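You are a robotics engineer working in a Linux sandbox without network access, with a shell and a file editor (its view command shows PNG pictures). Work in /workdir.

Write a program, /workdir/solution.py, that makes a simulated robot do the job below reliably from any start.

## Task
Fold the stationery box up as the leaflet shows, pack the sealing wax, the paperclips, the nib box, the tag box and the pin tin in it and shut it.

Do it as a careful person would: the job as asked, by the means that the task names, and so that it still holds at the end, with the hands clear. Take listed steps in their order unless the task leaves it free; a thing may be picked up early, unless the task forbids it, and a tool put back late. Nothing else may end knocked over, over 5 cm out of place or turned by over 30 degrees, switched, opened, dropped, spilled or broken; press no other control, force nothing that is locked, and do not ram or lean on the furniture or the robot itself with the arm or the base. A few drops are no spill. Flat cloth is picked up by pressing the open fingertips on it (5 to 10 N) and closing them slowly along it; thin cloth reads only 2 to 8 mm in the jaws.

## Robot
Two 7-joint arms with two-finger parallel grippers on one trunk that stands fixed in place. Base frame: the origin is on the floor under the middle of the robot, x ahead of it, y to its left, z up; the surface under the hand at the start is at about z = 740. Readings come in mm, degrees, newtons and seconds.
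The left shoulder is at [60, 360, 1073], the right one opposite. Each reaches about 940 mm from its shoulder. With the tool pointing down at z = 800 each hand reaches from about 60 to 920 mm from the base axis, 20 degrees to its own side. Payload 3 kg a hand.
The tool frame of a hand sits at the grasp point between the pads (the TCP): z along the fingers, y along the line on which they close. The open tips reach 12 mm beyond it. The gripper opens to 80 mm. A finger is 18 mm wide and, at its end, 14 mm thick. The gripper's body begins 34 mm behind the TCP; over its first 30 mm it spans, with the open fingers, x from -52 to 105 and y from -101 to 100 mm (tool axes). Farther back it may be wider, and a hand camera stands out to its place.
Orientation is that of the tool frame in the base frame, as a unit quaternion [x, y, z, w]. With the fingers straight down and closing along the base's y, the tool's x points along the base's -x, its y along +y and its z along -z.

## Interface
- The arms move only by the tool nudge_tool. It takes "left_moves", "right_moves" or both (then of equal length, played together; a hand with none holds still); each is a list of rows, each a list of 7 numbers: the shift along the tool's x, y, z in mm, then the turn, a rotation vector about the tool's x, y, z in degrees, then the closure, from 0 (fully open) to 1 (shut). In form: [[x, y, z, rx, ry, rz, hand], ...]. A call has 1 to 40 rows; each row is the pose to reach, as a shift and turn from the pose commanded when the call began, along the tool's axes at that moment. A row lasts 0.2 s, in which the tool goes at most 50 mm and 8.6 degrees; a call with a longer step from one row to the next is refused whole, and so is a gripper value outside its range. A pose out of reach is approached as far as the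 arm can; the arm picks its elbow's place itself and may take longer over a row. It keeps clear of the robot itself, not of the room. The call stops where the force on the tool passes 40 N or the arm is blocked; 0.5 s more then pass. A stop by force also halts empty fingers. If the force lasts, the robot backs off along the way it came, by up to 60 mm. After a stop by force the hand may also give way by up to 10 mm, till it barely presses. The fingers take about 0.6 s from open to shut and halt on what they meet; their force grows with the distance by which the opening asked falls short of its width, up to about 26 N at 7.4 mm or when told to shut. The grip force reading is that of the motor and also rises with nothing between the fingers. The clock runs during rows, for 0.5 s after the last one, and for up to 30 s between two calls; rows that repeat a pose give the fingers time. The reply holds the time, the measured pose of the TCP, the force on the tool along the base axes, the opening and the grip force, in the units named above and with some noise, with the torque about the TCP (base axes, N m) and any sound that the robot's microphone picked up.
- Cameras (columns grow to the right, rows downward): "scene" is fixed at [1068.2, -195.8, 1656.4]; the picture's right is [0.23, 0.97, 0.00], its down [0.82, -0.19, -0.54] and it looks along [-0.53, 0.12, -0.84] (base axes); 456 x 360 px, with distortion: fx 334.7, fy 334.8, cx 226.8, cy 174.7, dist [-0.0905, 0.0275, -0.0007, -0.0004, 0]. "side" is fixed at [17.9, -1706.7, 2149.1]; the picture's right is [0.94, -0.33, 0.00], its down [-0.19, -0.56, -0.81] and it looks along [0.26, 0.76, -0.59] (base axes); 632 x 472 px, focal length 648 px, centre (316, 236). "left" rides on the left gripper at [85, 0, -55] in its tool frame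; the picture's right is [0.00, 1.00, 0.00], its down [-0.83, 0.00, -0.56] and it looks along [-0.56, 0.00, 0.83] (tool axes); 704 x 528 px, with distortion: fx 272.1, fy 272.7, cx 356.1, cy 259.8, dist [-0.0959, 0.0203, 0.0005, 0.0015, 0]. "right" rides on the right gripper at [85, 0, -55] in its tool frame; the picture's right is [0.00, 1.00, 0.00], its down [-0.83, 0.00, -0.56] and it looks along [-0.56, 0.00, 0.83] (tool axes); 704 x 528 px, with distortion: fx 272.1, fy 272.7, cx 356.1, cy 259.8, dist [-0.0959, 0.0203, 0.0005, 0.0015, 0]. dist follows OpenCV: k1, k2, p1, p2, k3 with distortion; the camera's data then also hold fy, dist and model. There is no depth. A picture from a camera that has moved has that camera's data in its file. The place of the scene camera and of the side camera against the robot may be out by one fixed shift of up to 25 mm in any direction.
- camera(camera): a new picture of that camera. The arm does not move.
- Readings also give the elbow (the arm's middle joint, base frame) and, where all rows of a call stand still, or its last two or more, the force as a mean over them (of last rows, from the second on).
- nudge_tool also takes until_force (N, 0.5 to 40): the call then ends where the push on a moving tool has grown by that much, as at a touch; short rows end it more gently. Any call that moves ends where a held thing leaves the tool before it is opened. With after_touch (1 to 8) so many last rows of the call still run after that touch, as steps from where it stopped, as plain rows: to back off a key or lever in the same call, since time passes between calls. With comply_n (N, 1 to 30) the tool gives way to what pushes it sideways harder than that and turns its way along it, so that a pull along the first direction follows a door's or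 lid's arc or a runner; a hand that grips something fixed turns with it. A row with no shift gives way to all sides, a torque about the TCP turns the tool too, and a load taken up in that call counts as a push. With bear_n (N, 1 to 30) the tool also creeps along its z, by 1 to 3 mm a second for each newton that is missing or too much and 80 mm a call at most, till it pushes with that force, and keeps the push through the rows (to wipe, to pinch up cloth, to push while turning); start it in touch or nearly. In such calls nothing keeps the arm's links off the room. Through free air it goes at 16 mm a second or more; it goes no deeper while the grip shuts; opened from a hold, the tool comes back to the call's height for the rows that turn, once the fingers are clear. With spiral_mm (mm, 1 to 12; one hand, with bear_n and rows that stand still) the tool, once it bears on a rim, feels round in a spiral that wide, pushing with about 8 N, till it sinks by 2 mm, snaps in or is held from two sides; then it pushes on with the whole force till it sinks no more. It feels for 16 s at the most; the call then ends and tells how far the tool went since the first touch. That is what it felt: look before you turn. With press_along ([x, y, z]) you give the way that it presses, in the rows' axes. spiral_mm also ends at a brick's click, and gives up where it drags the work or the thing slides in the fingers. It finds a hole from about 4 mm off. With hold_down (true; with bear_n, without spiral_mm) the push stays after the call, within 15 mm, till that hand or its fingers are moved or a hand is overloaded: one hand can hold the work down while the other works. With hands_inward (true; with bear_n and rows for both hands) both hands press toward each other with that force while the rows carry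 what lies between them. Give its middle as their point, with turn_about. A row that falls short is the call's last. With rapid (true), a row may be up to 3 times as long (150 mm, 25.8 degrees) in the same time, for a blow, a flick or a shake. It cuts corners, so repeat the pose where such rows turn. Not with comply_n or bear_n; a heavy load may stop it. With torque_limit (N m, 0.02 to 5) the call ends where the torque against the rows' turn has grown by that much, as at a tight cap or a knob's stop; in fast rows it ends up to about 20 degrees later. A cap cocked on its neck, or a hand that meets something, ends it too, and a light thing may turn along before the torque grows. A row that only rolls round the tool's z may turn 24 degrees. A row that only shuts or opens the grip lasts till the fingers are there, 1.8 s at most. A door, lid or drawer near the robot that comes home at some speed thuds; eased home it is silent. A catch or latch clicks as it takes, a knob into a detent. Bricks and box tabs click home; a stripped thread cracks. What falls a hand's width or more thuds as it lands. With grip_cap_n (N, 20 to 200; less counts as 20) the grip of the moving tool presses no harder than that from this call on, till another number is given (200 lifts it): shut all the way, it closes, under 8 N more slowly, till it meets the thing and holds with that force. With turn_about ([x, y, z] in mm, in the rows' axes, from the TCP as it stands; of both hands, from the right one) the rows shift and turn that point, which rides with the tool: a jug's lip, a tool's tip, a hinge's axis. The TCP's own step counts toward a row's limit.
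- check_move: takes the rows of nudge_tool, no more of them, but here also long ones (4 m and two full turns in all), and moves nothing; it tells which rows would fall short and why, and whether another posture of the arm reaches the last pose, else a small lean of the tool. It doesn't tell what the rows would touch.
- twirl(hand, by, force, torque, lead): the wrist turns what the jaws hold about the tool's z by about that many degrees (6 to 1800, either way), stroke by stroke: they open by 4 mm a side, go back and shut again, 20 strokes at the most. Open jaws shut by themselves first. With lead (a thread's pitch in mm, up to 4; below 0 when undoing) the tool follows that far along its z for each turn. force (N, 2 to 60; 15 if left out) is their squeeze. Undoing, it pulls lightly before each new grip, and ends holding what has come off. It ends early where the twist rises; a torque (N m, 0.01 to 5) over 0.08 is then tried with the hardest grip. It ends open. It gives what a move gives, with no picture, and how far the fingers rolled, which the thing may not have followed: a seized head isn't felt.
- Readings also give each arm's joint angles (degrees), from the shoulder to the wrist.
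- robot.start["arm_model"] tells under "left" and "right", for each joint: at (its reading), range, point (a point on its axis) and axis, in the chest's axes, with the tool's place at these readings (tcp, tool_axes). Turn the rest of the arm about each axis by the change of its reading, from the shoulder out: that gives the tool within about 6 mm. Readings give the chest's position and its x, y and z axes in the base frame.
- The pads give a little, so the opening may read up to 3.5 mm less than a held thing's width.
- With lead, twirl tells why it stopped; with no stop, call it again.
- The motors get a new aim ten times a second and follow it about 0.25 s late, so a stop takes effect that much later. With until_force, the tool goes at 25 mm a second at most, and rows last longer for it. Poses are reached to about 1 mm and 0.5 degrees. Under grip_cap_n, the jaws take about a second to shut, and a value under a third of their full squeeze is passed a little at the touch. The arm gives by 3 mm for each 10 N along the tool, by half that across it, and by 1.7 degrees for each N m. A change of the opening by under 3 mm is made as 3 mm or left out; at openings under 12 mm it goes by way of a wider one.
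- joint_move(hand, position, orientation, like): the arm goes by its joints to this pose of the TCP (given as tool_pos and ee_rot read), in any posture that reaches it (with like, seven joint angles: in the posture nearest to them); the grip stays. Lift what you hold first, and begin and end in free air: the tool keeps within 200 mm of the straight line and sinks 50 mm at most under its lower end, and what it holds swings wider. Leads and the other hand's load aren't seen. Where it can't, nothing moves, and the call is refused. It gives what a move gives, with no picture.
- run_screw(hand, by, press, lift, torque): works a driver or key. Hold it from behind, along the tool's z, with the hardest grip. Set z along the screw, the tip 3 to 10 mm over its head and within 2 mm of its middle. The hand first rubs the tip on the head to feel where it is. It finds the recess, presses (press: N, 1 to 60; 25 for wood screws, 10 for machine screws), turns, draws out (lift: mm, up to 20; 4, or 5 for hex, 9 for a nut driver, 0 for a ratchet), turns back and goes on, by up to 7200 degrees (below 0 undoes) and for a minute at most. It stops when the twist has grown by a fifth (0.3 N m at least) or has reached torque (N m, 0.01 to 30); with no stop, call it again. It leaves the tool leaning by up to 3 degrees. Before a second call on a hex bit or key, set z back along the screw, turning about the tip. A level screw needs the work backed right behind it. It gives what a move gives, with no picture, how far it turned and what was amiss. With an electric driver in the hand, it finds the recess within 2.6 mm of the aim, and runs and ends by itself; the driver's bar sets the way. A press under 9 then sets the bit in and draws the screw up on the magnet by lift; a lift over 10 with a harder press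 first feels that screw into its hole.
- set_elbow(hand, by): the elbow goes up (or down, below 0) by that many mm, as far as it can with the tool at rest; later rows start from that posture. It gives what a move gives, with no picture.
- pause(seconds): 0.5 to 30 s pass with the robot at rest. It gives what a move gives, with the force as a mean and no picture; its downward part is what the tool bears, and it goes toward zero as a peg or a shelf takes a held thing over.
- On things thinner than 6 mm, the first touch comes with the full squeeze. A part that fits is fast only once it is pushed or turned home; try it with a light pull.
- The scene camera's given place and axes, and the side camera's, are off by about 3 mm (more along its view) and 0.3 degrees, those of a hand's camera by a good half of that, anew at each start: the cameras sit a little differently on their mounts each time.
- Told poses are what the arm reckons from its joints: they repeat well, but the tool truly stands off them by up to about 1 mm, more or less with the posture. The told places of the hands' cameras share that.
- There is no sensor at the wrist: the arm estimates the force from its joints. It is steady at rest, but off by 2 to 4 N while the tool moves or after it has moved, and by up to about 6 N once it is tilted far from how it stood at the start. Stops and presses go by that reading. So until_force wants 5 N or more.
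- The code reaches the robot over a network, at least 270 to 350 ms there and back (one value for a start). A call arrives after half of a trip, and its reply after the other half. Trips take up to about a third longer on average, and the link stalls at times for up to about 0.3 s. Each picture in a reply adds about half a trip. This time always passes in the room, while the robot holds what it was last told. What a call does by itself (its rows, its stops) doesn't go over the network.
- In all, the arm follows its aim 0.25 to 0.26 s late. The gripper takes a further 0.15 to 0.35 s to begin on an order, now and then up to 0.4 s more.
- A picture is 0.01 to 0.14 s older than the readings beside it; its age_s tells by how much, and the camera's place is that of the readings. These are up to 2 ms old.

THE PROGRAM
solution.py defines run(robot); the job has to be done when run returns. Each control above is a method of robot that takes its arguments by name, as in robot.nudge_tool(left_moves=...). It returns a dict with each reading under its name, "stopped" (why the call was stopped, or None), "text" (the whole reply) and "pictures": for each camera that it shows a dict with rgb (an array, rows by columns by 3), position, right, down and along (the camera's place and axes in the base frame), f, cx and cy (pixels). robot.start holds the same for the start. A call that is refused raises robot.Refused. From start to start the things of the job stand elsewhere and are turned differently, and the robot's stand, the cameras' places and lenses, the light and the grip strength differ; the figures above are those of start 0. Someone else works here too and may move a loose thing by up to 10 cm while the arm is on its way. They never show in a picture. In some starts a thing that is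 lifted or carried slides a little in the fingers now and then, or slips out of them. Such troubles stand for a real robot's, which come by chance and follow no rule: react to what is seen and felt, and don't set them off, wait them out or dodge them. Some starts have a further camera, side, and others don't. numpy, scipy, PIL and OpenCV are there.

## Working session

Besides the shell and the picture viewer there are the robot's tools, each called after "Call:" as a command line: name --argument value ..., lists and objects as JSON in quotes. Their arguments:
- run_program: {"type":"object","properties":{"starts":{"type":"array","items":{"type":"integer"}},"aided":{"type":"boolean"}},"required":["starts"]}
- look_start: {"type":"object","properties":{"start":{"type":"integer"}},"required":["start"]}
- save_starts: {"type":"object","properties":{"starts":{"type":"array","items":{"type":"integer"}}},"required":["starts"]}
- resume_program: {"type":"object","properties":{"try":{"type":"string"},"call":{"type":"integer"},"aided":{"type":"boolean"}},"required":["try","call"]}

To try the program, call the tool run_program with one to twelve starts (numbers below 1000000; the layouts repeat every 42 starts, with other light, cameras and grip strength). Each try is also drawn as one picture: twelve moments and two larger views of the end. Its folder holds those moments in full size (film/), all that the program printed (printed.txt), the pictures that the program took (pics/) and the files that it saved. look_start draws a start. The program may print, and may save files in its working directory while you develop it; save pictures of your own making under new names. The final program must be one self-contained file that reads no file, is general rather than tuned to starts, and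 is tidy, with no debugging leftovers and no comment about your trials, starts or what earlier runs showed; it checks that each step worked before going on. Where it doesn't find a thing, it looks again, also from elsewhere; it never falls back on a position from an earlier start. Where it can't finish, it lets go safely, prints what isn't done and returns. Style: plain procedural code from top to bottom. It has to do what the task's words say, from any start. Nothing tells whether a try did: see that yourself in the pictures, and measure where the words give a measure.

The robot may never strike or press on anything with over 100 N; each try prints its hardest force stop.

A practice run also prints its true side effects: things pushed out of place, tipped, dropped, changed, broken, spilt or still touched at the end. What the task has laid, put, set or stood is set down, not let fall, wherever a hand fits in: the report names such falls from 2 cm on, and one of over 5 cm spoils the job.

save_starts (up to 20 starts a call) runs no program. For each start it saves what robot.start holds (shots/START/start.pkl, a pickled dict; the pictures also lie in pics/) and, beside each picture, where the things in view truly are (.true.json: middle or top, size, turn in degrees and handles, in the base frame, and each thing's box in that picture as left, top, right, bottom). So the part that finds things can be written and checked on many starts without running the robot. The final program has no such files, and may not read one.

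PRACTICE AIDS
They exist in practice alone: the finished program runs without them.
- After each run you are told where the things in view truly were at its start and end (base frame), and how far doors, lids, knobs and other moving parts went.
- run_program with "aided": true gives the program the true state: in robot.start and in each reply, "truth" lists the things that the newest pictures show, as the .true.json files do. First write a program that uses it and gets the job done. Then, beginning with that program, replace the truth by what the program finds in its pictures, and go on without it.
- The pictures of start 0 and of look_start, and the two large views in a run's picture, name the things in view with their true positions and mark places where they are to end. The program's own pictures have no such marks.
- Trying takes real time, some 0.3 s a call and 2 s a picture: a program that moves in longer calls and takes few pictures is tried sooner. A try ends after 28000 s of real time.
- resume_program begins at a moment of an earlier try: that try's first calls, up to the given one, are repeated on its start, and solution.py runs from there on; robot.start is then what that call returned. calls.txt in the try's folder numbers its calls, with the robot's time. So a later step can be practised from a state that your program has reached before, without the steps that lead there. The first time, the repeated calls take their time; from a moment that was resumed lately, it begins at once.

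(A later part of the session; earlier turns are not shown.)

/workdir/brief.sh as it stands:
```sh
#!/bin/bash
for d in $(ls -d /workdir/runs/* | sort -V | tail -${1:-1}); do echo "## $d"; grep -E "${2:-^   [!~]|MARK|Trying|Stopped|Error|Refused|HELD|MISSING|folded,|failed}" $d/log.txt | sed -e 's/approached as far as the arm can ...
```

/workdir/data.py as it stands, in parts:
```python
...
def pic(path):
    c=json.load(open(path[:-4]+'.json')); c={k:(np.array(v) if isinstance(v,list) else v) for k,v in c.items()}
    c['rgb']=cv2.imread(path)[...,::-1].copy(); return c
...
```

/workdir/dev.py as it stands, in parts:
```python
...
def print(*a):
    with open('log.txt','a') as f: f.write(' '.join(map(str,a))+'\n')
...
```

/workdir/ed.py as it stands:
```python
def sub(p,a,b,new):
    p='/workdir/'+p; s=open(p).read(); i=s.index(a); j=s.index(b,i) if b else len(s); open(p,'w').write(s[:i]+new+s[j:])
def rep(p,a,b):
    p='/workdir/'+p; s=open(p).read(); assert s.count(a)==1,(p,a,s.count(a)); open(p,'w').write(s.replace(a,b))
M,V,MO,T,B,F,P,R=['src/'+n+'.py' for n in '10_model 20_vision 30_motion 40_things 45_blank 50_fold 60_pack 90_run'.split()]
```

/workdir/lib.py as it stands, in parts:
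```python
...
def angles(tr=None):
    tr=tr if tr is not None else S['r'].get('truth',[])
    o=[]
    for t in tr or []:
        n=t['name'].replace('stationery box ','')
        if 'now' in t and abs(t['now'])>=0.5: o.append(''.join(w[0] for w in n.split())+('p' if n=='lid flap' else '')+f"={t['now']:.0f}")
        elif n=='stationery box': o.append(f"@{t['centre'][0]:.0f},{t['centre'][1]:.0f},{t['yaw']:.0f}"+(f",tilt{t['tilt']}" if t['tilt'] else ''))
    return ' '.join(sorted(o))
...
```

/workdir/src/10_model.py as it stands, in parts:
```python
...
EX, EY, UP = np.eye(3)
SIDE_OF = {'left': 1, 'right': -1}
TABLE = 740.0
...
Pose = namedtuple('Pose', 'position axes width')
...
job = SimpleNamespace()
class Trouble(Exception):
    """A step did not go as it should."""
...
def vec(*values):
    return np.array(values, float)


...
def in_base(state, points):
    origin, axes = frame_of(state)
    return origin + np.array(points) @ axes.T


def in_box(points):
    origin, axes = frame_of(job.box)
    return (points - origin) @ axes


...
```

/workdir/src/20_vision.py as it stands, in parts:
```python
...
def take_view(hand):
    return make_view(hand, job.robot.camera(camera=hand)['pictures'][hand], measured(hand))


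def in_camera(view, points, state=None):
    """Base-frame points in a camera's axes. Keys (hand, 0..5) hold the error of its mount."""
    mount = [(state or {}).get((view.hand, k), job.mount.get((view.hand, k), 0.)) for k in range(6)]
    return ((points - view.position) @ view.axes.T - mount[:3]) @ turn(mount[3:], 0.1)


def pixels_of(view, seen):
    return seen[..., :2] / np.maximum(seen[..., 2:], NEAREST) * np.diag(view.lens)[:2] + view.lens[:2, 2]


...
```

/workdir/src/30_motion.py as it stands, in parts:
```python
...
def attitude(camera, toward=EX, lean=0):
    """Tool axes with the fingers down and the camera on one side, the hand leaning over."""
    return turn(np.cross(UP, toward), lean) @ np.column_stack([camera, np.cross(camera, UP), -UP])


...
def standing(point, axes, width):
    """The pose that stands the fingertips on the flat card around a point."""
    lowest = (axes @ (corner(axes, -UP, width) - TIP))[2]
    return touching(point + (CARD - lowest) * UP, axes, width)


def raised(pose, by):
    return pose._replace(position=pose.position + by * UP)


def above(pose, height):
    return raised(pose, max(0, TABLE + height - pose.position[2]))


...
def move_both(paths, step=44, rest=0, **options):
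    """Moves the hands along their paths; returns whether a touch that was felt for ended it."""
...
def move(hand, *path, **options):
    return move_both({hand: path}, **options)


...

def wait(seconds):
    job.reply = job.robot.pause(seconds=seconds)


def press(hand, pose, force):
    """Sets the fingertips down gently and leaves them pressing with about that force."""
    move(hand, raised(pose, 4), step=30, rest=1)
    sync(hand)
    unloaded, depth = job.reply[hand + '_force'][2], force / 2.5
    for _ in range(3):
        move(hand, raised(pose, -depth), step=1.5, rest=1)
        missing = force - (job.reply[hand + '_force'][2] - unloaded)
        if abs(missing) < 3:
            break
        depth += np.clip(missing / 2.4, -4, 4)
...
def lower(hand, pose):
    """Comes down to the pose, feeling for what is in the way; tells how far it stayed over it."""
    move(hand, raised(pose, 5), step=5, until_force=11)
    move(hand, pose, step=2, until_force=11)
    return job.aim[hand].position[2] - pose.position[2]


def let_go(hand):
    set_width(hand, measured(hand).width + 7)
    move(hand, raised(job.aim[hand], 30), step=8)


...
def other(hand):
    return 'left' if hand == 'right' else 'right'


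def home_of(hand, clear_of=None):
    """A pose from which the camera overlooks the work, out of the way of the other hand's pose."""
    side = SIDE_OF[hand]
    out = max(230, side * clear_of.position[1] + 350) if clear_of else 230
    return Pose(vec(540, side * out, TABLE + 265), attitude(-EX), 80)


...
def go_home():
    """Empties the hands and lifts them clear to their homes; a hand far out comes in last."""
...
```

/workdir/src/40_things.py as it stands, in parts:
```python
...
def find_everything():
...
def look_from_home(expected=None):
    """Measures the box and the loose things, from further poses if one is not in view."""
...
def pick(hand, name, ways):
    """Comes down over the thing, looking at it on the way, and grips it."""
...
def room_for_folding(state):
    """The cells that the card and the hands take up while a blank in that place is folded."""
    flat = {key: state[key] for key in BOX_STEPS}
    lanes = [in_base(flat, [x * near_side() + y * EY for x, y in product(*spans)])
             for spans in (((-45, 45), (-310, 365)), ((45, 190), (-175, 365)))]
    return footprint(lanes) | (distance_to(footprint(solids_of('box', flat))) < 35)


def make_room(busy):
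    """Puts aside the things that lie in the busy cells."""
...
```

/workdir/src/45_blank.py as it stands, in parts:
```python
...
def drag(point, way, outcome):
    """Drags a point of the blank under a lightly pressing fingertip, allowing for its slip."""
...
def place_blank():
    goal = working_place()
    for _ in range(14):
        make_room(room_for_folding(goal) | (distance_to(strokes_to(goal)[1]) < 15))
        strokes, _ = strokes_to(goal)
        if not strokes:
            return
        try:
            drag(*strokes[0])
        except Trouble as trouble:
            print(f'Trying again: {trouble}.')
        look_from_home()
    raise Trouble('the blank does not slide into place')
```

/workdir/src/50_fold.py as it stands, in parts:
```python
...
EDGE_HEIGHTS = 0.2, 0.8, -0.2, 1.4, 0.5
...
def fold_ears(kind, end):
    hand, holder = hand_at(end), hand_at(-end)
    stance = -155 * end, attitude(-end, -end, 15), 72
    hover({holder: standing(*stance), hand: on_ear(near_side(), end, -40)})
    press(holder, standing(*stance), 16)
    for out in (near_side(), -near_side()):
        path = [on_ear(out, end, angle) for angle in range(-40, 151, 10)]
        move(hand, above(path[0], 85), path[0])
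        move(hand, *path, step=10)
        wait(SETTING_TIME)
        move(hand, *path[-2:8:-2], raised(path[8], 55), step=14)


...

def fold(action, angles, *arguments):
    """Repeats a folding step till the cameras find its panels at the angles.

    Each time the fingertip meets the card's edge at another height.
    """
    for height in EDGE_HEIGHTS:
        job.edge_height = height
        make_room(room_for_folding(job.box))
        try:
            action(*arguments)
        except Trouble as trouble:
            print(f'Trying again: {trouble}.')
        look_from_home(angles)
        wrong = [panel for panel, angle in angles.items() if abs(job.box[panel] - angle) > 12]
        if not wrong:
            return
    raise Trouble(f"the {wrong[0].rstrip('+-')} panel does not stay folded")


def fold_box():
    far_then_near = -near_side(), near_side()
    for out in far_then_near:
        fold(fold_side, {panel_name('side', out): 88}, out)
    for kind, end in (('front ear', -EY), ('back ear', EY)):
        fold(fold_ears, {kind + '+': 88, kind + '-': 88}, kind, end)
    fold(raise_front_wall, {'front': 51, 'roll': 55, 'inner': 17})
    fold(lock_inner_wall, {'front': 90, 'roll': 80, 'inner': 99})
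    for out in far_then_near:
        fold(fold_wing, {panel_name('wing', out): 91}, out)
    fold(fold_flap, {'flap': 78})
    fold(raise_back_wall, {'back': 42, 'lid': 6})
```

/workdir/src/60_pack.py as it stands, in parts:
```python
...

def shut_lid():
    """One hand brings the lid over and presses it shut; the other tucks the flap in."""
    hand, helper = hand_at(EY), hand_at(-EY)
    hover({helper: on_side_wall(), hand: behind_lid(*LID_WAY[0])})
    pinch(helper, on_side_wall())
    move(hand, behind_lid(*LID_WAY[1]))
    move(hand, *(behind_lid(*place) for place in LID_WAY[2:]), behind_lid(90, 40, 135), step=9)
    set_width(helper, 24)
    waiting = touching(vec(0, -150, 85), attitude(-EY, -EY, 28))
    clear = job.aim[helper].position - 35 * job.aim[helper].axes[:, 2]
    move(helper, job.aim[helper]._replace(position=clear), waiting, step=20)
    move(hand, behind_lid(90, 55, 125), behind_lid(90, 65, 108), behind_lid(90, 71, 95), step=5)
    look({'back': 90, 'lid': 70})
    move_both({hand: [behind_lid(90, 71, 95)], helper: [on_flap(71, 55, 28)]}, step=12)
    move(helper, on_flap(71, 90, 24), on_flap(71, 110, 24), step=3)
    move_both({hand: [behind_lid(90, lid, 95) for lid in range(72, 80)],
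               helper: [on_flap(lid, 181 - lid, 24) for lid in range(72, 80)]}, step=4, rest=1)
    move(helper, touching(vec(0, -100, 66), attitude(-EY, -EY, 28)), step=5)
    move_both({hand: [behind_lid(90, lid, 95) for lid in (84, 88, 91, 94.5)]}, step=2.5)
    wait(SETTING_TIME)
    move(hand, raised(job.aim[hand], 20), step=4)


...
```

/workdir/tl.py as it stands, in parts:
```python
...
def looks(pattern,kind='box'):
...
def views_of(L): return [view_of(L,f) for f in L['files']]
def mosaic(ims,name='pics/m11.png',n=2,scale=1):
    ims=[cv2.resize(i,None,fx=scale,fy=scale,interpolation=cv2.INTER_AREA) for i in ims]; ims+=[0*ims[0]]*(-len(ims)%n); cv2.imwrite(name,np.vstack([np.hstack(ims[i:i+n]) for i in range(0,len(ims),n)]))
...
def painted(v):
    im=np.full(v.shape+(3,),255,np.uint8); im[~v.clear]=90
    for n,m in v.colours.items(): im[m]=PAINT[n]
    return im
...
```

```bash
cd /workdir && awk '/^  15[0-9] /{p=1} p{print}' runs/091_start22/log.txt | grep -v 'go_home\|hover\|MARK' | cut -c1-170 | sed -n 8,80p
```

```text
  161 307s fold_up>lift_edge |r [-149.0 -53.8 6.1] F[-10  -4   2] | 635.4 -72.6 -5.1
  162 310s fold_up>lift_edge |r [-140.6 -53.3 31.2] F[-7 -5 -1] | side-=30
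  163 311s fold_up>lift_edge |r [-154.9 -52.2 39.4] F[ 0 -3 -1] | side-=10
LOOK 165 636.9 -72.7 -5.2 side-=10 ERR 0.9 0.3 -0.4 side-=0 0.4s
  166 315s fold_up>reach_edge |r [-159.6 -52.7 14.1] F[-1 -2  1] | 
  167 316s fold_up>reach_edge |r [-160.1 -52.9 6.3] F[-1 -2  1] | 
  168 318s fold_side>fold_up |r [-152.2 -52.5 7.1] F[-10  -4   2] | 
  169 324s fold_side>fold_up |r [-71.0 -51.7 27.0] F[-13  -4  17] | side-=146 fe-=-25 be-=-25
  170 330s fold_up>wait |l [26.0 70.1 3.8] F[ 3  1 21] w80 |r [-70.7 -51.7 26.6] F[-12  -3  17] | be-=-30
  171 333s fold_side>fold_up |r [-154.6 -53.5 40.5] F[ 0 -3  1] | side-=86 fe-=-12 be-=-14
LOOK 175 633.6 -72.6 -4.9 side-=115 ERR -1.4 0.4 -0.1 side-=29 0.5s
LOOK 178 635.9 -72.6 -5.0 ERR 0.9 0.4 -0.1 0.2s
  179 353s fold_up>press |l [25.5 69.6 5.7] F[-1  1  0] w80 | 
  180 356s fold_up>press |l [25.8 69.0 3.8] F[-7  4 19] w80 | 
  181 358s fold_up>press |l [26.1 68.8 3.7] F[-8  4 21] w80 | 
  182 360s lift_edge>reach_edge |r [-160.7 -53.2 15.4] F[ 0 -1  0] | 
  183 362s lift_edge>reach_edge |r [-160.4 -52.9 6.8] F[0 0 1] | 
  184 364s fold_up>lift_edge |r [-146.4 -52.8 7.1] F[-1 -1  0] | 
  185 366s fold_up>lift_edge |r [-137.5 -53.3 34.4] F[-1 -2 -1] | 
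  186 368s fold_up>lift_edge |r [-155.8 -53.0 40.4] F[ 0 -1  0] | 
LOOK 188 636.7 -73.5 -5.1 side-=100 ERR 0.7 -0.1 -0.1 side-=14 0.3s
  189 371s fold_up>reach_edge |r [-160.0 -53.2 15.4] F[ 1 -1  2] | 
  190 373s fold_up>reach_edge |r [-160.4 -52.6 6.9] F[-1 -2  1] | 
  191 374s fold_side>fold_up |r [-148.0 -52.4 8.0] F[-2 -2  0] | 
  192 380s fold_side>fold_up |r [-70.7 -52.8 26.4] F[-11  -4  20] | 637.2 -73.6 -4.5 side-=147 fe-=-26 be-=-30
  193 387s fold_up>wait |l [26.9 69.9 3.7] F[-3  2 20] w80 |r [-70.5 -52.8 26.2] F[-11  -4  19] | be-=-32
  194 390s fold_side>fold_up |r [-154.5 -53.4 41.3] F[-2 -1  1] | side-=88 fe-=-12 be-=-15
LOOK 198 635.6 -73.0 -4.8 side-=109 ERR -1.1 0.3 0.0 side-=21 0.6s
LOOK 201 637.7 -73.0 -4.8 ERR 1.1 0.2 -0.2 0.2s
  202 410s fold_up>press |l [25.1 69.8 6.8] F[0 1 1] w80 | 
  203 412s fold_up>press |l [25.7 69.2 3.8] F[-7  3 18] w80 | 
  204 414s fold_up>press |l [26.3 68.9 3.9] F[-9  3 22] w80 | 
  205 416s lift_edge>reach_edge |r [-160.9 -53.0 14.5] F[-1 -1  1] | 
  206 418s lift_edge>reach_edge |r [-159.6 -52.9 5.6] F[-1 -1  2] | 
  207 420s fold_up>lift_edge |r [-149.6 -53.2 5.3] F[-9 -5  3] | 
  208 423s fold_up>lift_edge |r [-137.1 -53.3 33.0] F[-1 -2 -1] | 
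  209 424s fold_up>lift_edge |r [-154.5 -53.4 39.4] F[ 1 -2 -1] | 
LOOK 211 638.9 -74.1 -5.0 side-=99 ERR 0.7 0.1 -0.3 side-=11 0.4s
  212 427s fold_up>reach_edge |r [-159.5 -53.0 13.6] F[ 0 -2  2] | 
  213 429s fold_up>reach_edge |r [-160.2 -53.2 5.9] F[ 0 -1  2] | 
  214 431s fold_side>fold_up |r [-148.5 -53.5 7.3] F[-1  0  1] | 
  215 437s fold_side>fold_up |r [-70.6 -53.5 26.4] F[-13  -1  16] | 639.0 -74.4 -4.4 side-=148 fe-=-28 be-=-31
  216 443s fold_up>wait |l [26.0 69.7 3.7] F[-1  1 19] w80 |r [-70.2 -53.5 26.4] F[-12  -1  16] | be-=-33
  217 446s fold_side>fold_up |r [-155.4 -54.1 40.9] F[ 0 -2  0] | side-=88 fe-=-13 be-=-16
LOOK 221 637.5 -73.9 -4.6 side-=100 ERR -1.4 0.2 -0.1 side-=12 0.6s
LOOK 224 639.8 -74.1 -4.5 ERR 1.0 0.1 -0.0 0.2s
  225 466s fold_up>press |l [24.9 70.7 7.4] F[1 1 2] w80 | 
  226 469s fold_up>press |l [26.2 69.5 3.6] F[-5  4 22] w80 | 
  227 470s fold_up>press |l [26.3 69.4 3.5] F[-6  5 24] w80 | 
  228 473s lift_edge>reach_edge |r [-160.8 -52.5 16.5] F[ 0 -2  2] | 
  229 475s lift_edge>reach_edge |r [-159.4 -53.4 7.0] F[ 0 -1  2] | 
  230 477s fold_up>lift_edge |r [-145.6 -53.1 7.5] F[-2 -3  2] | 
  231 479s fold_up>lift_edge |r [-137.1 -53.3 34.0] F[ 0 -3  0] | 
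  232 480s fold_up>lift_edge |r [-155.1 -53.7 40.7] F[ 2 -1  1] | 
LOOK 234 640.8 -75.0 -4.7 side-=96 ERR 0.8 0.0 -0.2 side-=8 0.4s
  235 484s fold_up>reach_edge |r [-159.9 -53.3 15.0] F[0 0 2] | 
  236 486s fold_up>reach_edge |r [-159.6 -53.5 7.3] F[ 0 -1  1] | 
  237 487s fold_side>fold_up |r [-147.9 -52.2 9.0] F[-1 -2  0] | 
  238 493s fold_side>fold_up |r [-70.5 -53.0 26.5] F[-13  -4  18] | 641.0 -75.4 -4.4 side-=148 fe-=-27 be-=-31
  239 500s fold_up>wait |l [26.1 69.8 3.7] F[-1  3 21] w80 |r [-70.3 -53.0 26.5] F[-13  -4  17] | be-=-33
  240 503s fold_side>fold_up |r [-154.4 -52.8 41.5] F[ 1 -3  0] | side-=88 fe-=-13 be-=-16
LOOK 244 639.7 -74.8 -4.5 side-=106 ERR -0.8 0.2 -0.2 side-=18 0.6s
LOOK 247 641.7 -75.0 -4.4 ERR 1.1 0.0 -0.1 0.2s
  248 524s fold_up>press |l [26.0 69.8 6.5] F[-1  0  1] w80 | 
  249 527s fold_up>press |l [26.3 69.4 4.0] F[-6  3 18] w80 | 
  250 528s fold_up>press |l [26.5 69.3 3.9] F[-9  4 24] w80 | 
  251 531s lift_edge>reach_edge |r [-160.3 -53.1 15.4] F[-2 -2  2] | 
  252 532s lift_edge>reach_edge |r [-160.1 -53.0 6.0] F[ 0 -2  1] | 
  253 534s fold_up>lift_edge |r [-145.9 -53.0 6.0] F[ 1 -2 -1] | 
  254 537s fold_up>lift_edge |r [-137.7 -53.1 32.9] F[-2 -2  1] | 
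  255 538s fold_up>lift_edge |r [-155.7 -53.5 39.7] F[-1 -2  1] | 
LOOK 257 642.1 -75.5 -4.7 side-=98 ERR 0.7 0.1 -0.2 side-=10 0.4s
  258 542s fold_up>reach_edge |r [-160.7 -52.9 14.5] F[ 1 -1  1] | 
```

```bash
cd /workdir && cat tl.py tt.py; python3 tl.py '091_start22' 175 2>&1 | tail -5
```

```text
"""replays the box looks of runs offline"""
import time,sys,re
from data import *
exec(''.join(open(f).read() for f in sorted(glob.glob('src/*.py'))))
def short(k): return {'front ear+':'fe+','front ear-':'fe-','back ear+':'be+','back ear-':'be-'}.get(k,k)
def fmt(s): return ' '.join(f'{short(k)}={v:.0f}' if k not in('x','y','yaw','z') else f'{v:.1f}' for k,v in s.items())
def looks(pattern,kind='box'):
    for d in sorted(glob.glob('runs/'+pattern)):
        fs=sorted([f for f in hand_pics(d) if '/000' not in f],key=lambda f:int(f.split('/')[-1].split('_')[0]))
        if not glob.glob(d+'/pics/000*'): fs=fs[1:]
        for L in pickle.load(open(d+'/looks.pkl','rb')):
            if L['kind']!=kind: continue
            if '081' in d and 311<L['n']<480: L['pics']=([L['pics'][0]-1]+L['pics'])[:3 if kind=='box' else 2]
            job.table_tint=L['tint']; job.mount=L['mount']; L['files']=[fs[k] for k in L['pics']]; L['dir']=d
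            yield L
def width_at(d,n,hand):
    w=80
    for l in open(d+'/log.txt'):
        m=re.match(r'  (\d+) \d+s',l)
        if m and int(m[1])>n: break
        m=m and re.search(r'\|'+hand[0]+r' \[[^]]*\] F\[[^]]*\]( w(\d+))?',l)
        if m: w=float(m[2] or 0)
    return w
MOUNT=np.array([[0,1,0],[-.829,0,-.559],[-.559,0,.829]])
def pose_of(c,w):
    A=np.array([c[k] for k in('right','down','along')]).T@MOUNT; return Pose(c['position']-A@[84,-.8,-55],A,w)
def view_of(L,f):
    h=f.split('_')[-1][:-4]; c=pic(f); w=L['widths'][L['files'].index(f)] if 'widths' in L else width_at(L['dir'],L['n'],h); v=make_view(h,c,pose_of(c,w)); v.pose=pose_of(c,w); return v
def views_of(L): return [view_of(L,f) for f in L['files']]
def mosaic(ims,name='pics/m11.png',n=2,scale=1):
    ims=[cv2.resize(i,None,fx=scale,fy=scale,interpolation=cv2.INTER_AREA) for i in ims]; ims+=[0*ims[0]]*(-len(ims)%n); cv2.imwrite(name,np.vstack([np.hstack(ims[i:i+n]) for i in range(0,len(ims),n)]))
def draw(L,views,name,state):
    o=[]
    for f,v in zip(L['files'],views):
        c=pic(f); im=cv2.undistort(c['rgb'],v.lens,c['dist'])[...,::-1].copy()
        seen,parts=parts_in_front(v,solids_of(name,state))
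        for p in parts: cv2.polylines(im,[cv2.convexHull(np.int32(pixels_of(v,p@seen).round()))],True,(255,0,255))
        cv2.drawContours(im,cv2.findContours(np.uint8(~v.clear),1,1)[0],-1,(0,255,255))
        o.append(im)
    return o

PAINT={'table':(120,120,0),'box':(60,130,190),'sealing wax':(0,0,255),'paperclips':(0,255,0),'nib box':(0,255,255),'tag box':(255,0,0),'pin tin':(255,0,255)}
def painted(v):
    im=np.full(v.shape+(3,),255,np.uint8); im[~v.clear]=90
    for n,m in v.colours.items(): im[m]=PAINT[n]
    return im
def tstate(t,name): return dict(x=t['centre'][0],y=t['centre'][1],z=t['centre'][2]-TABLE,yaw=t['yaw'],pitch=0,bank=0)
np.set_printoptions(suppress=True,linewidth=200,formatter={'float_kind':lambda x:f'{x:.1f}'})
if __name__=='__main__':
    only=list(map(int,sys.argv[2:])); ims=[]
    for L in looks(sys.argv[1]):
        if only and L['n'] not in only: continue
        job.box=dict(L['before']); views=views_of(L); t=time.time()
        try: measure_box(views,L['expected'])
        except Trouble as e: print(e)
        st=L['true']; keys=['x','y','yaw',*(L['expected'] or {})]
        ev=[abs((job.box.get(k,0)-st[k]+180)%360-180)/{'x':1.5,'y':1.5,'yaw':.8}.get(k,6) for k in keys if k in st]
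        if only or max(ev+[0])>1: print(L['dir'][5:],L['n'],len(views),fmt({k:job.box.get(k,0) for k in keys[3:]}),'ERR',fmt({k:(job.box.get(k,0)-st[k]+180)%360-180 for k in keys if k in st}),f'{time.time()-t:.1f}s')
        if only: ims+=draw(L,views,'box',job.box)
    if ims:
        ims+=[0*ims[0]]*(len(ims)%2); cv2.imwrite('pics/m11.png',np.vstack([np.hstack(ims[i:i+2]) for i in range(0,len(ims),2)]))
"""replays tumbled thing looks"""
from tl import *
import tl
only=list(map(int,sys.argv[2:])); ims=[]
for L in looks(sys.argv[1],'things'):
    if (only and L['n'] not in only) or not L.get('tumbled'): continue
    job.box=L['box']; job.things=dict(L['things']); vs=views_of(L); name=L['names'][0]
    st=pickle.load(open(L['dir']+'/states.pkl','rb')); st=list(st.values())[0]; job.to_edge=np.float64(st['to_edge']); job.to_obstacle=np.float64(st['to_obstacle'])
    s=find_thing(vs,name,True); f=find_thing(vs,name,False); t=L['truth'].get(name)
    if not s: print(L['n'],name,'none'); continue
    ev=[thing_evidence(v,name,frame_of(s)[0]) for v in vs]
    print(L['dir'][5:],L['n'],name,fmt(s),'true',t and (np.array(t['centre'])-[0,0,740],t['tilt']),'score',overlap(vs,ev,name,s),f and overlap(vs,ev,name,f))
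    if only: ims+=draw(L,vs,name,s)+[painted(v) for v in vs]
if ims: mosaic(ims)
091_start22 175 2 side-=115 ERR -1.4 0.4 -0.1 side-=29 0.6s
```

View /workdir/pics/m11.png

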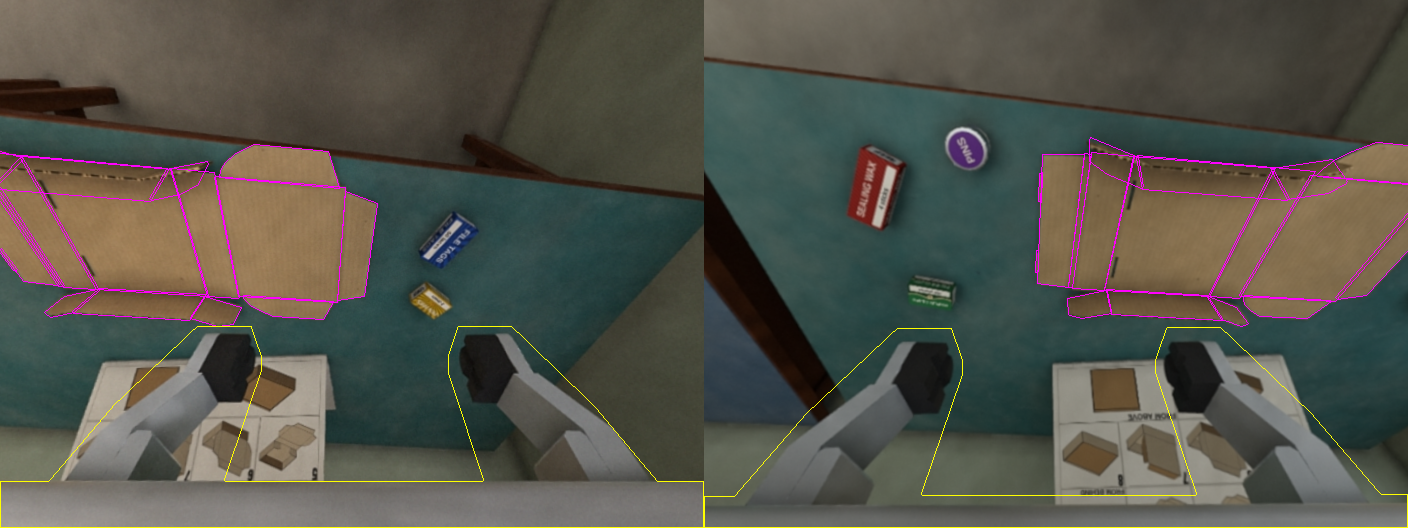

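```bash
cd /workdir && cat > tv.py <<'E'
"""tv.py pattern:call ... crops of tumbled looks with the true centre marked"""
from tl import *
ims=[]
for a in sys.argv[1:]:
  p,n=a.split(':')
  for L in looks(p,'things'):
    if L['n']!=int(n) or not L.get('tumbled'): continue
    job.box=L['box']; vs=views_of(L); t=L['truth'].get(L['names'][0]); print(a,t and (in_box(vec(*t['centre'])),t['tilt']),[in_box(v.position) for v in vs])
    for f,v in zip(L['files'],vs):
        c=pic(f); im=cv2.undistort(c['rgb'],v.lens,c['dist'])[...,::-1].copy(); u=pixels_of(v,in_camera(v,vec(*t['centre']) if t else in_base(job.box,[0,50,20])))
        for i in (im,painted(v)): ims.append(cv2.resize(cv2.getRectSubPix(i,(170,150),tuple(map(float,u))),None,fx=2.2,fy=2.2,interpolation=cv2.INTER_CUBIC))
mosaic(ims,n=4)
E
python3 tv.py 091_start6:389 091_start38:407 091_start38:427
```

```text
091_start6:389 (array([17.8, 90.8, 23.0]), 146) [array([23.0, 4.7, 274.6]), array([76.8, -83.8, 275.0])]
091_start38:407 (array([-46.1, 21.0, 31.0]), 0) [array([2.1, 7.4, 275.0]), array([26.7, -82.0, 274.1])]
091_start38:427 (array([-74.0, 5.7, 24.0]), 47) [array([-28.5, -51.2, 274.8]), array([-29.3, 38.7, 274.7])]
```

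View /workdir/pics/m11.png

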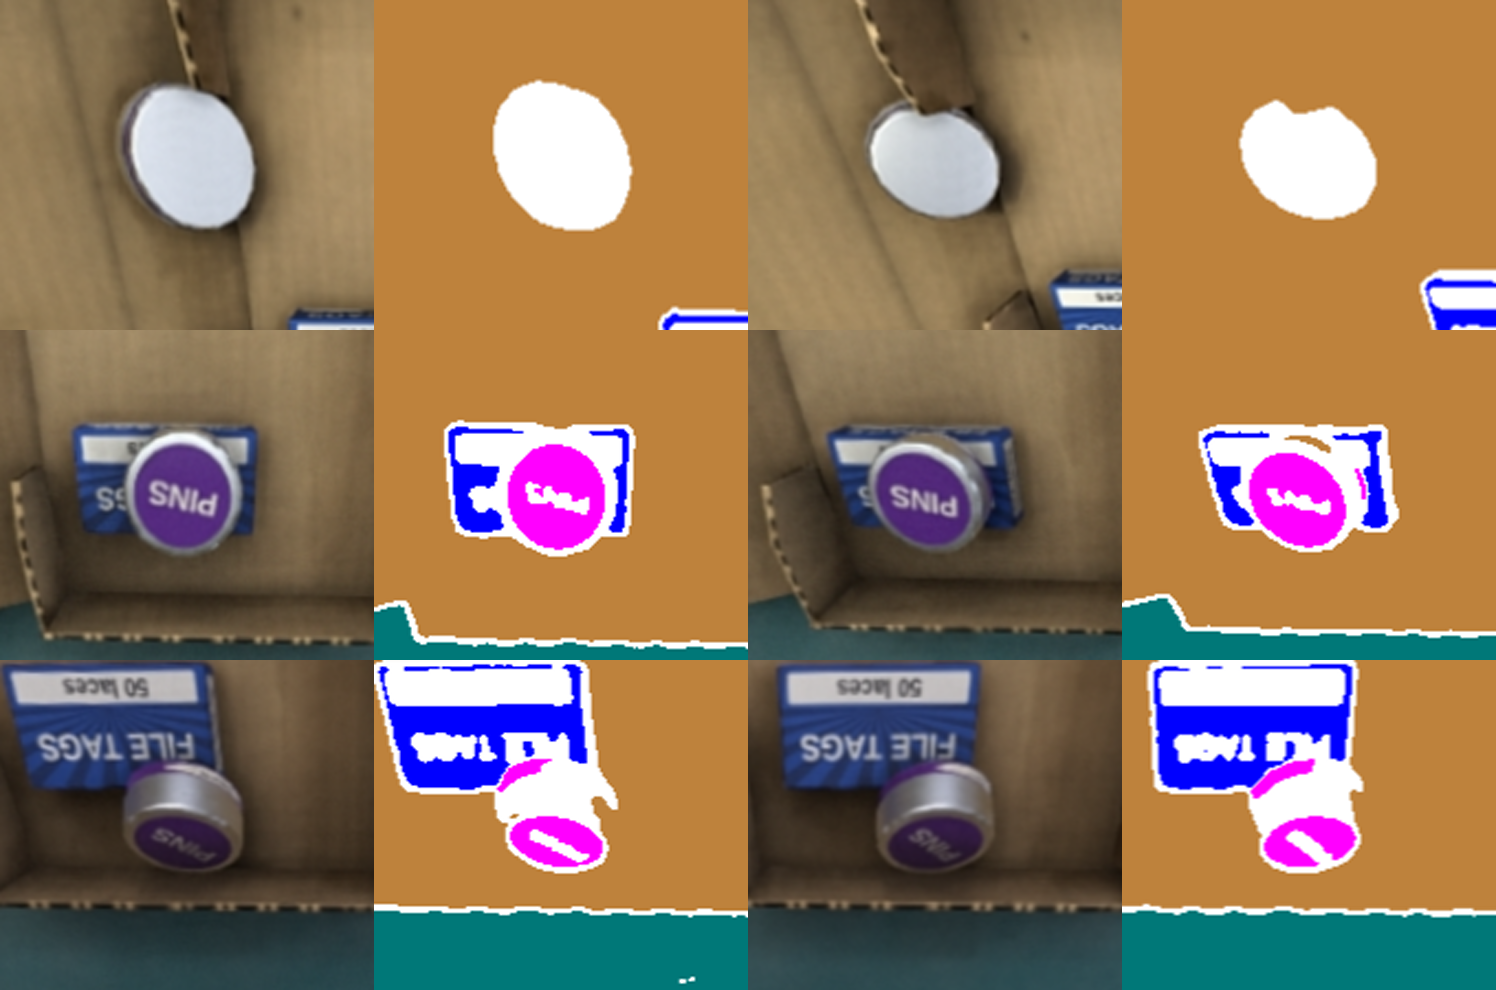

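```bash
cd /workdir && python3 - <<'E'
from ed import *
rep(MO,'''def wait(seconds):
    job.reply = job.robot.pause(seconds=seconds)
''','''def wait(seconds):
    job.reply = job.robot.pause(seconds=seconds)
    job.clicks += job.reply['text'].count('click')


def attempt(action, *arguments):
    """Does a step and tells whether it ran to its end."""
    try:
        action(*arguments)
    except Trouble as trouble:
        print(f'A step broke off: {trouble}.')
        return False
    return True
''')
rep(F,'''    press(holder, standing(*stance), 16)
    move(hand, start, step=15)
    job.clicks = 0
''','''    press(holder, standing(*stance), 12)
    move(hand, start, step=15)
''')
sub(F,'def fold(action','def fold_box','''def fold(action, angles, *arguments):
    """Repeats a folding step till it runs to its end and the cameras find its panels at the angles.

    Each time the fingertip meets the card's edge at another height. Card cannot stay much beyond
    these angles, though a panel that is seen edge on may look so.
    """
    for height in EDGE_HEIGHTS:
        job.edge_height = height
        make_room(room_for_folding(job.box))
        smooth = attempt(action, *arguments)
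        look_from_home(angles)
        job.box.update({panel: min(job.box[panel], angle + 4) for panel, angle in angles.items()})
        wrong = [panel for panel, angle in angles.items() if job.box[panel] < angle - 12]
        if smooth and not wrong:
            return
    if wrong:
        raise Trouble(f"the {wrong[0].rstrip('+-')} panel does not stay folded")


''')
rep(F,'''    fold(lock_inner_wall, {'front': 90, 'roll': 80, 'inner': 99})
''','''    fold(lock_inner_wall, {'front': 90, 'roll': 80, 'inner': 99})
    if not job.clicks:
        raise Trouble('the tabs do not click home')
''')
rep(B,'''        try:
            drag(*strokes[0])
        except Trouble as trouble:
            print(f'Trying again: {trouble}.')
''','''        attempt(drag, *strokes[0])
''')
rep(P,'''        try:
            shut_lid()
        except Trouble as trouble:
            print(f'Trying again: {trouble}.')
''','''        attempt(shut_lid)
''')
E
sed -i 's/Trying|/Trying|broke off|/' brief.sh
cat > m_under.py <<'E'
def main():
    find_everything(); go_home()
    for name in ('tag box','sealing wax','nib box','paperclips'):
        hand='left' if job.things[name]['y']>0 else 'right'; s=SIDE_OF[hand]
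        pick(hand,name,(1,)); p=job.aim[hand]
        show=Pose(vec(500,s*130,TABLE+200),attitude(-EX,s*EY,80),0)
        move_both({hand:[above(p,200),show],other(hand):[Pose(vec(560,-s*130,TABLE+265),attitude(-EX,-s*EY,55),80)]})
        take_view(other(hand))
        move_both({hand:[above(p,200),raised(p,15)],other(hand):[home_of(other(hand))]}); lower(hand,p); let_go(hand); go_home()
E
./build.py main=m_under.py
```

```text
(no output)
```

Call:
run_program --starts '[0]' --aided true

```text
start 0: the program ran to its end; ended at 179 s after 80 calls; force stops 0; side effects: none; picture: runs/092_start0/film.png
truly, at the start (base frame, mm): stationery box middle [556.0, -35.0, 741.0], turned -8.0 degrees; sealing wax middle [571.0, -381.0, 749.0], turned -118.0 degrees; stationery box inside top [556.0, -33.0, 743.0], turned -8.0 degrees; paperclips middle [728.0, -227.0, 750.0], turned -100.0 degrees; nib box middle [554.0, 385.0, 749.0], turned 87.0 degrees; tag box middle [782.0, 302.0, 749.0], turned -51.0 degrees; pin tin middle [695.0, -416.0, 750.0], turned -120.0 degrees; stationery box lid middle [586.0, 169.0, 741.0], turned to 0.0 degrees (shut 90.0, open 0.0); stationery box back wall middle [571.0, 70.0, 741.0], turned to -0.0 degrees (shut 90.0, open 0.0); stationery box left lid wing middle [477.0, 188.0, 741.0], turned to 0.0 degrees (shut 90.0, open 0.0); stationery box left back ear middle [452.0, 87.0, 741.0], turned to 0.0 degrees (shut 90.0, open 0.0); stationery box inner wall middle [532.0, -193.0, 741.0], turned to 0.0 degrees (shut 90.0, open 0.0); stationery box lid flap middle [599.0, 264.0, 741.0], turned to 0.0 degrees (shut 90.0, open 0.0); stationery box wall top middle [536.0, -166.0, 741.0], turned to -0.0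 degrees (shut 90.0, open 0.0); stationery box right lid wing middle [695.0, 156.0, 741.0], turned to 0.0 degrees (shut 90.0, open 0.0); stationery box right back ear middle [690.0, 52.0, 741.0], turned to 0.0 degrees (shut 90.0, open 0.0)
truly, at the end (base frame, mm): stationery box middle [556.0, -35.0, 741.0], turned -8.0 degrees; sealing wax middle [570.0, -380.0, 749.0], turned -117.0 degrees; stationery box inside top [556.0, -33.0, 743.0], turned -8.0 degrees; paperclips middle [729.0, -227.0, 750.0], turned -101.0 degrees; nib box middle [555.0, 384.0, 749.0], turned 87.0 degrees; tag box middle [783.0, 302.0, 749.0], turned -52.0 degrees; pin tin middle [695.0, -416.0, 750.0], turned -120.0 degrees; stationery box inner wall middle [532.0, -193.0, 741.0], turned to 0.0 degrees (shut 90.0, open 0.0); stationery box wall top middle [536.0, -166.0, 741.0], turned to -0.0 degrees (shut 90.0, open 0.0); stationery box lid flap middle [599.0, 264.0, 741.0], turned to 0.0 degrees (shut 90.0, open 0.0); stationery box left lid wing middle [477.0, 188.0, 741.0], turned to 0.0 degrees (shut 90.0, open 0.0); stationery box lid middle [586.0, 169.0, 741.0], turned to 0.0 degrees (shut 90.0, open 0.0); stationery box front wall middle [540.0, -139.0, 741.0], turned to -0.0 degrees (shut 90.0, open 0.0); stationery box right front ear middle [659.0, -158.0, 741.0], turned to -0.0 degrees (shut 90.0, open 0.0); stationery box left front ear middle [421.0, -124.0, 741.0], turned to -0.0 degrees (shut 90.0, open 0.0); stationery box back wall middle [571.0, 70.0, 741.0], turned to -0.0 degrees (shut 90.0, open 0.0)
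truly, parts that move: stationery box lid turns from 90 (shut) to 0 (open) degrees: 0 at the start, 0 to 0 on the way, 0 at the end; stationery box back wall turns from 90 (shut) to 0 (open) degrees: -0 at the start, -0 to -0 on the way, -0 at the end; stationery box left lid wing turns from 90 (shut) to 0 (open) degrees: 0 at the start, 0 to 0 on the way, 0 at the end; stationery box left back ear turns from 90 (shut) to 0 (open) degrees: 0 at the start, 0 to 0 on the way, 0 at the end; stationery box inner wall turns from 90 (shut) to 0 (open) degrees: 0 at the start, 0 to 0 on the way, 0 at the end; stationery box lid flap turns from 90 (shut) to 0 (open) degrees: 0 at the start, 0 to 0 on the way, 0 at the end; stationery box wall top turns from 90 (shut) to 0 (open) degrees: -0 at the start, -0 to -0 on the way, -0 at the end; stationery box right lid wing turns from 90 (shut) to 0 (open) degrees: 0 at the start, 0 to 0 on the way, 0 at the end
```

```bash
cd /workdir && ./brief.sh 1; ls runs/092_start0/pics/*.png | tr '\n' ' '; python3 -c "
import glob,cv2,numpy as np
f=sorted(glob.glob('runs/092_start0/pics/*.png'))[-10::3]
cv2.imwrite('pics/m12.png',np.hstack([cv2.resize(cv2.imread(x),(470,352)) for x in f]))"
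```

```text
## /workdir/runs/092_start0
   ~ 21 tag box held [-0.9 -0.4 7.6 80.0] was [-1.0 -0.3 6.7 0.0]
   ~ 23 tag box held [-0.8 -0.2 7.3 0.0] was [-0.9 -0.4 7.6 80.0]
   ~ 38 sealing wax held [0.2 -0.1 7.7 80.0] was [0.7 -0.0 7.4 0.0]
   ~ 40 sealing wax held [0.1 0.2 7.2 0.0] was [0.2 -0.1 7.7 80.0]
   ~ 55 nib box held [0.8 -0.3 7.5 80.0] was [-0.2 0.7 6.6 0.0]
   ~ 57 nib box held [-0.2 0.5 6.5 0.0] was [0.8 -0.3 7.5 80.0]
   ~ 72 paperclips held [1.8 0.2 7.2 80.0] was [0.6 0.5 7.3 0.0]
   ~ 74 paperclips held [0.9 0.1 6.7 0.0] was [1.8 0.2 7.2 80.0]

runs/092_start0/pics/000_left.png runs/092_start0/pics/000_right.png runs/092_start0/pics/000_scene.png runs/092_start0/pics/000_side.png runs/092_start0/pics/003_left.png runs/092_start0/pics/004_right.png runs/092_start0/pics/007_left.png runs/092_start0/pics/008_right.png runs/092_start0/pics/011_left.png runs/092_start0/pics/012_right.png runs/092_start0/pics/017_left.png runs/092_start0/pics/020_left.png runs/092_start0/pics/028_right.png runs/092_start0/pics/040_right.png runs/092_start0/pics/042_right.png runs/092_start0/pics/051_left.png runs/092_start0/pics/063_left.png runs/092_start0/pics/066_left.png runs/092_start0/pics/074_right.png runs/092_start0/pics/086_right.png runs/092_start0/pics/088_right.png runs/092_start0/pics/096_left.png 
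```

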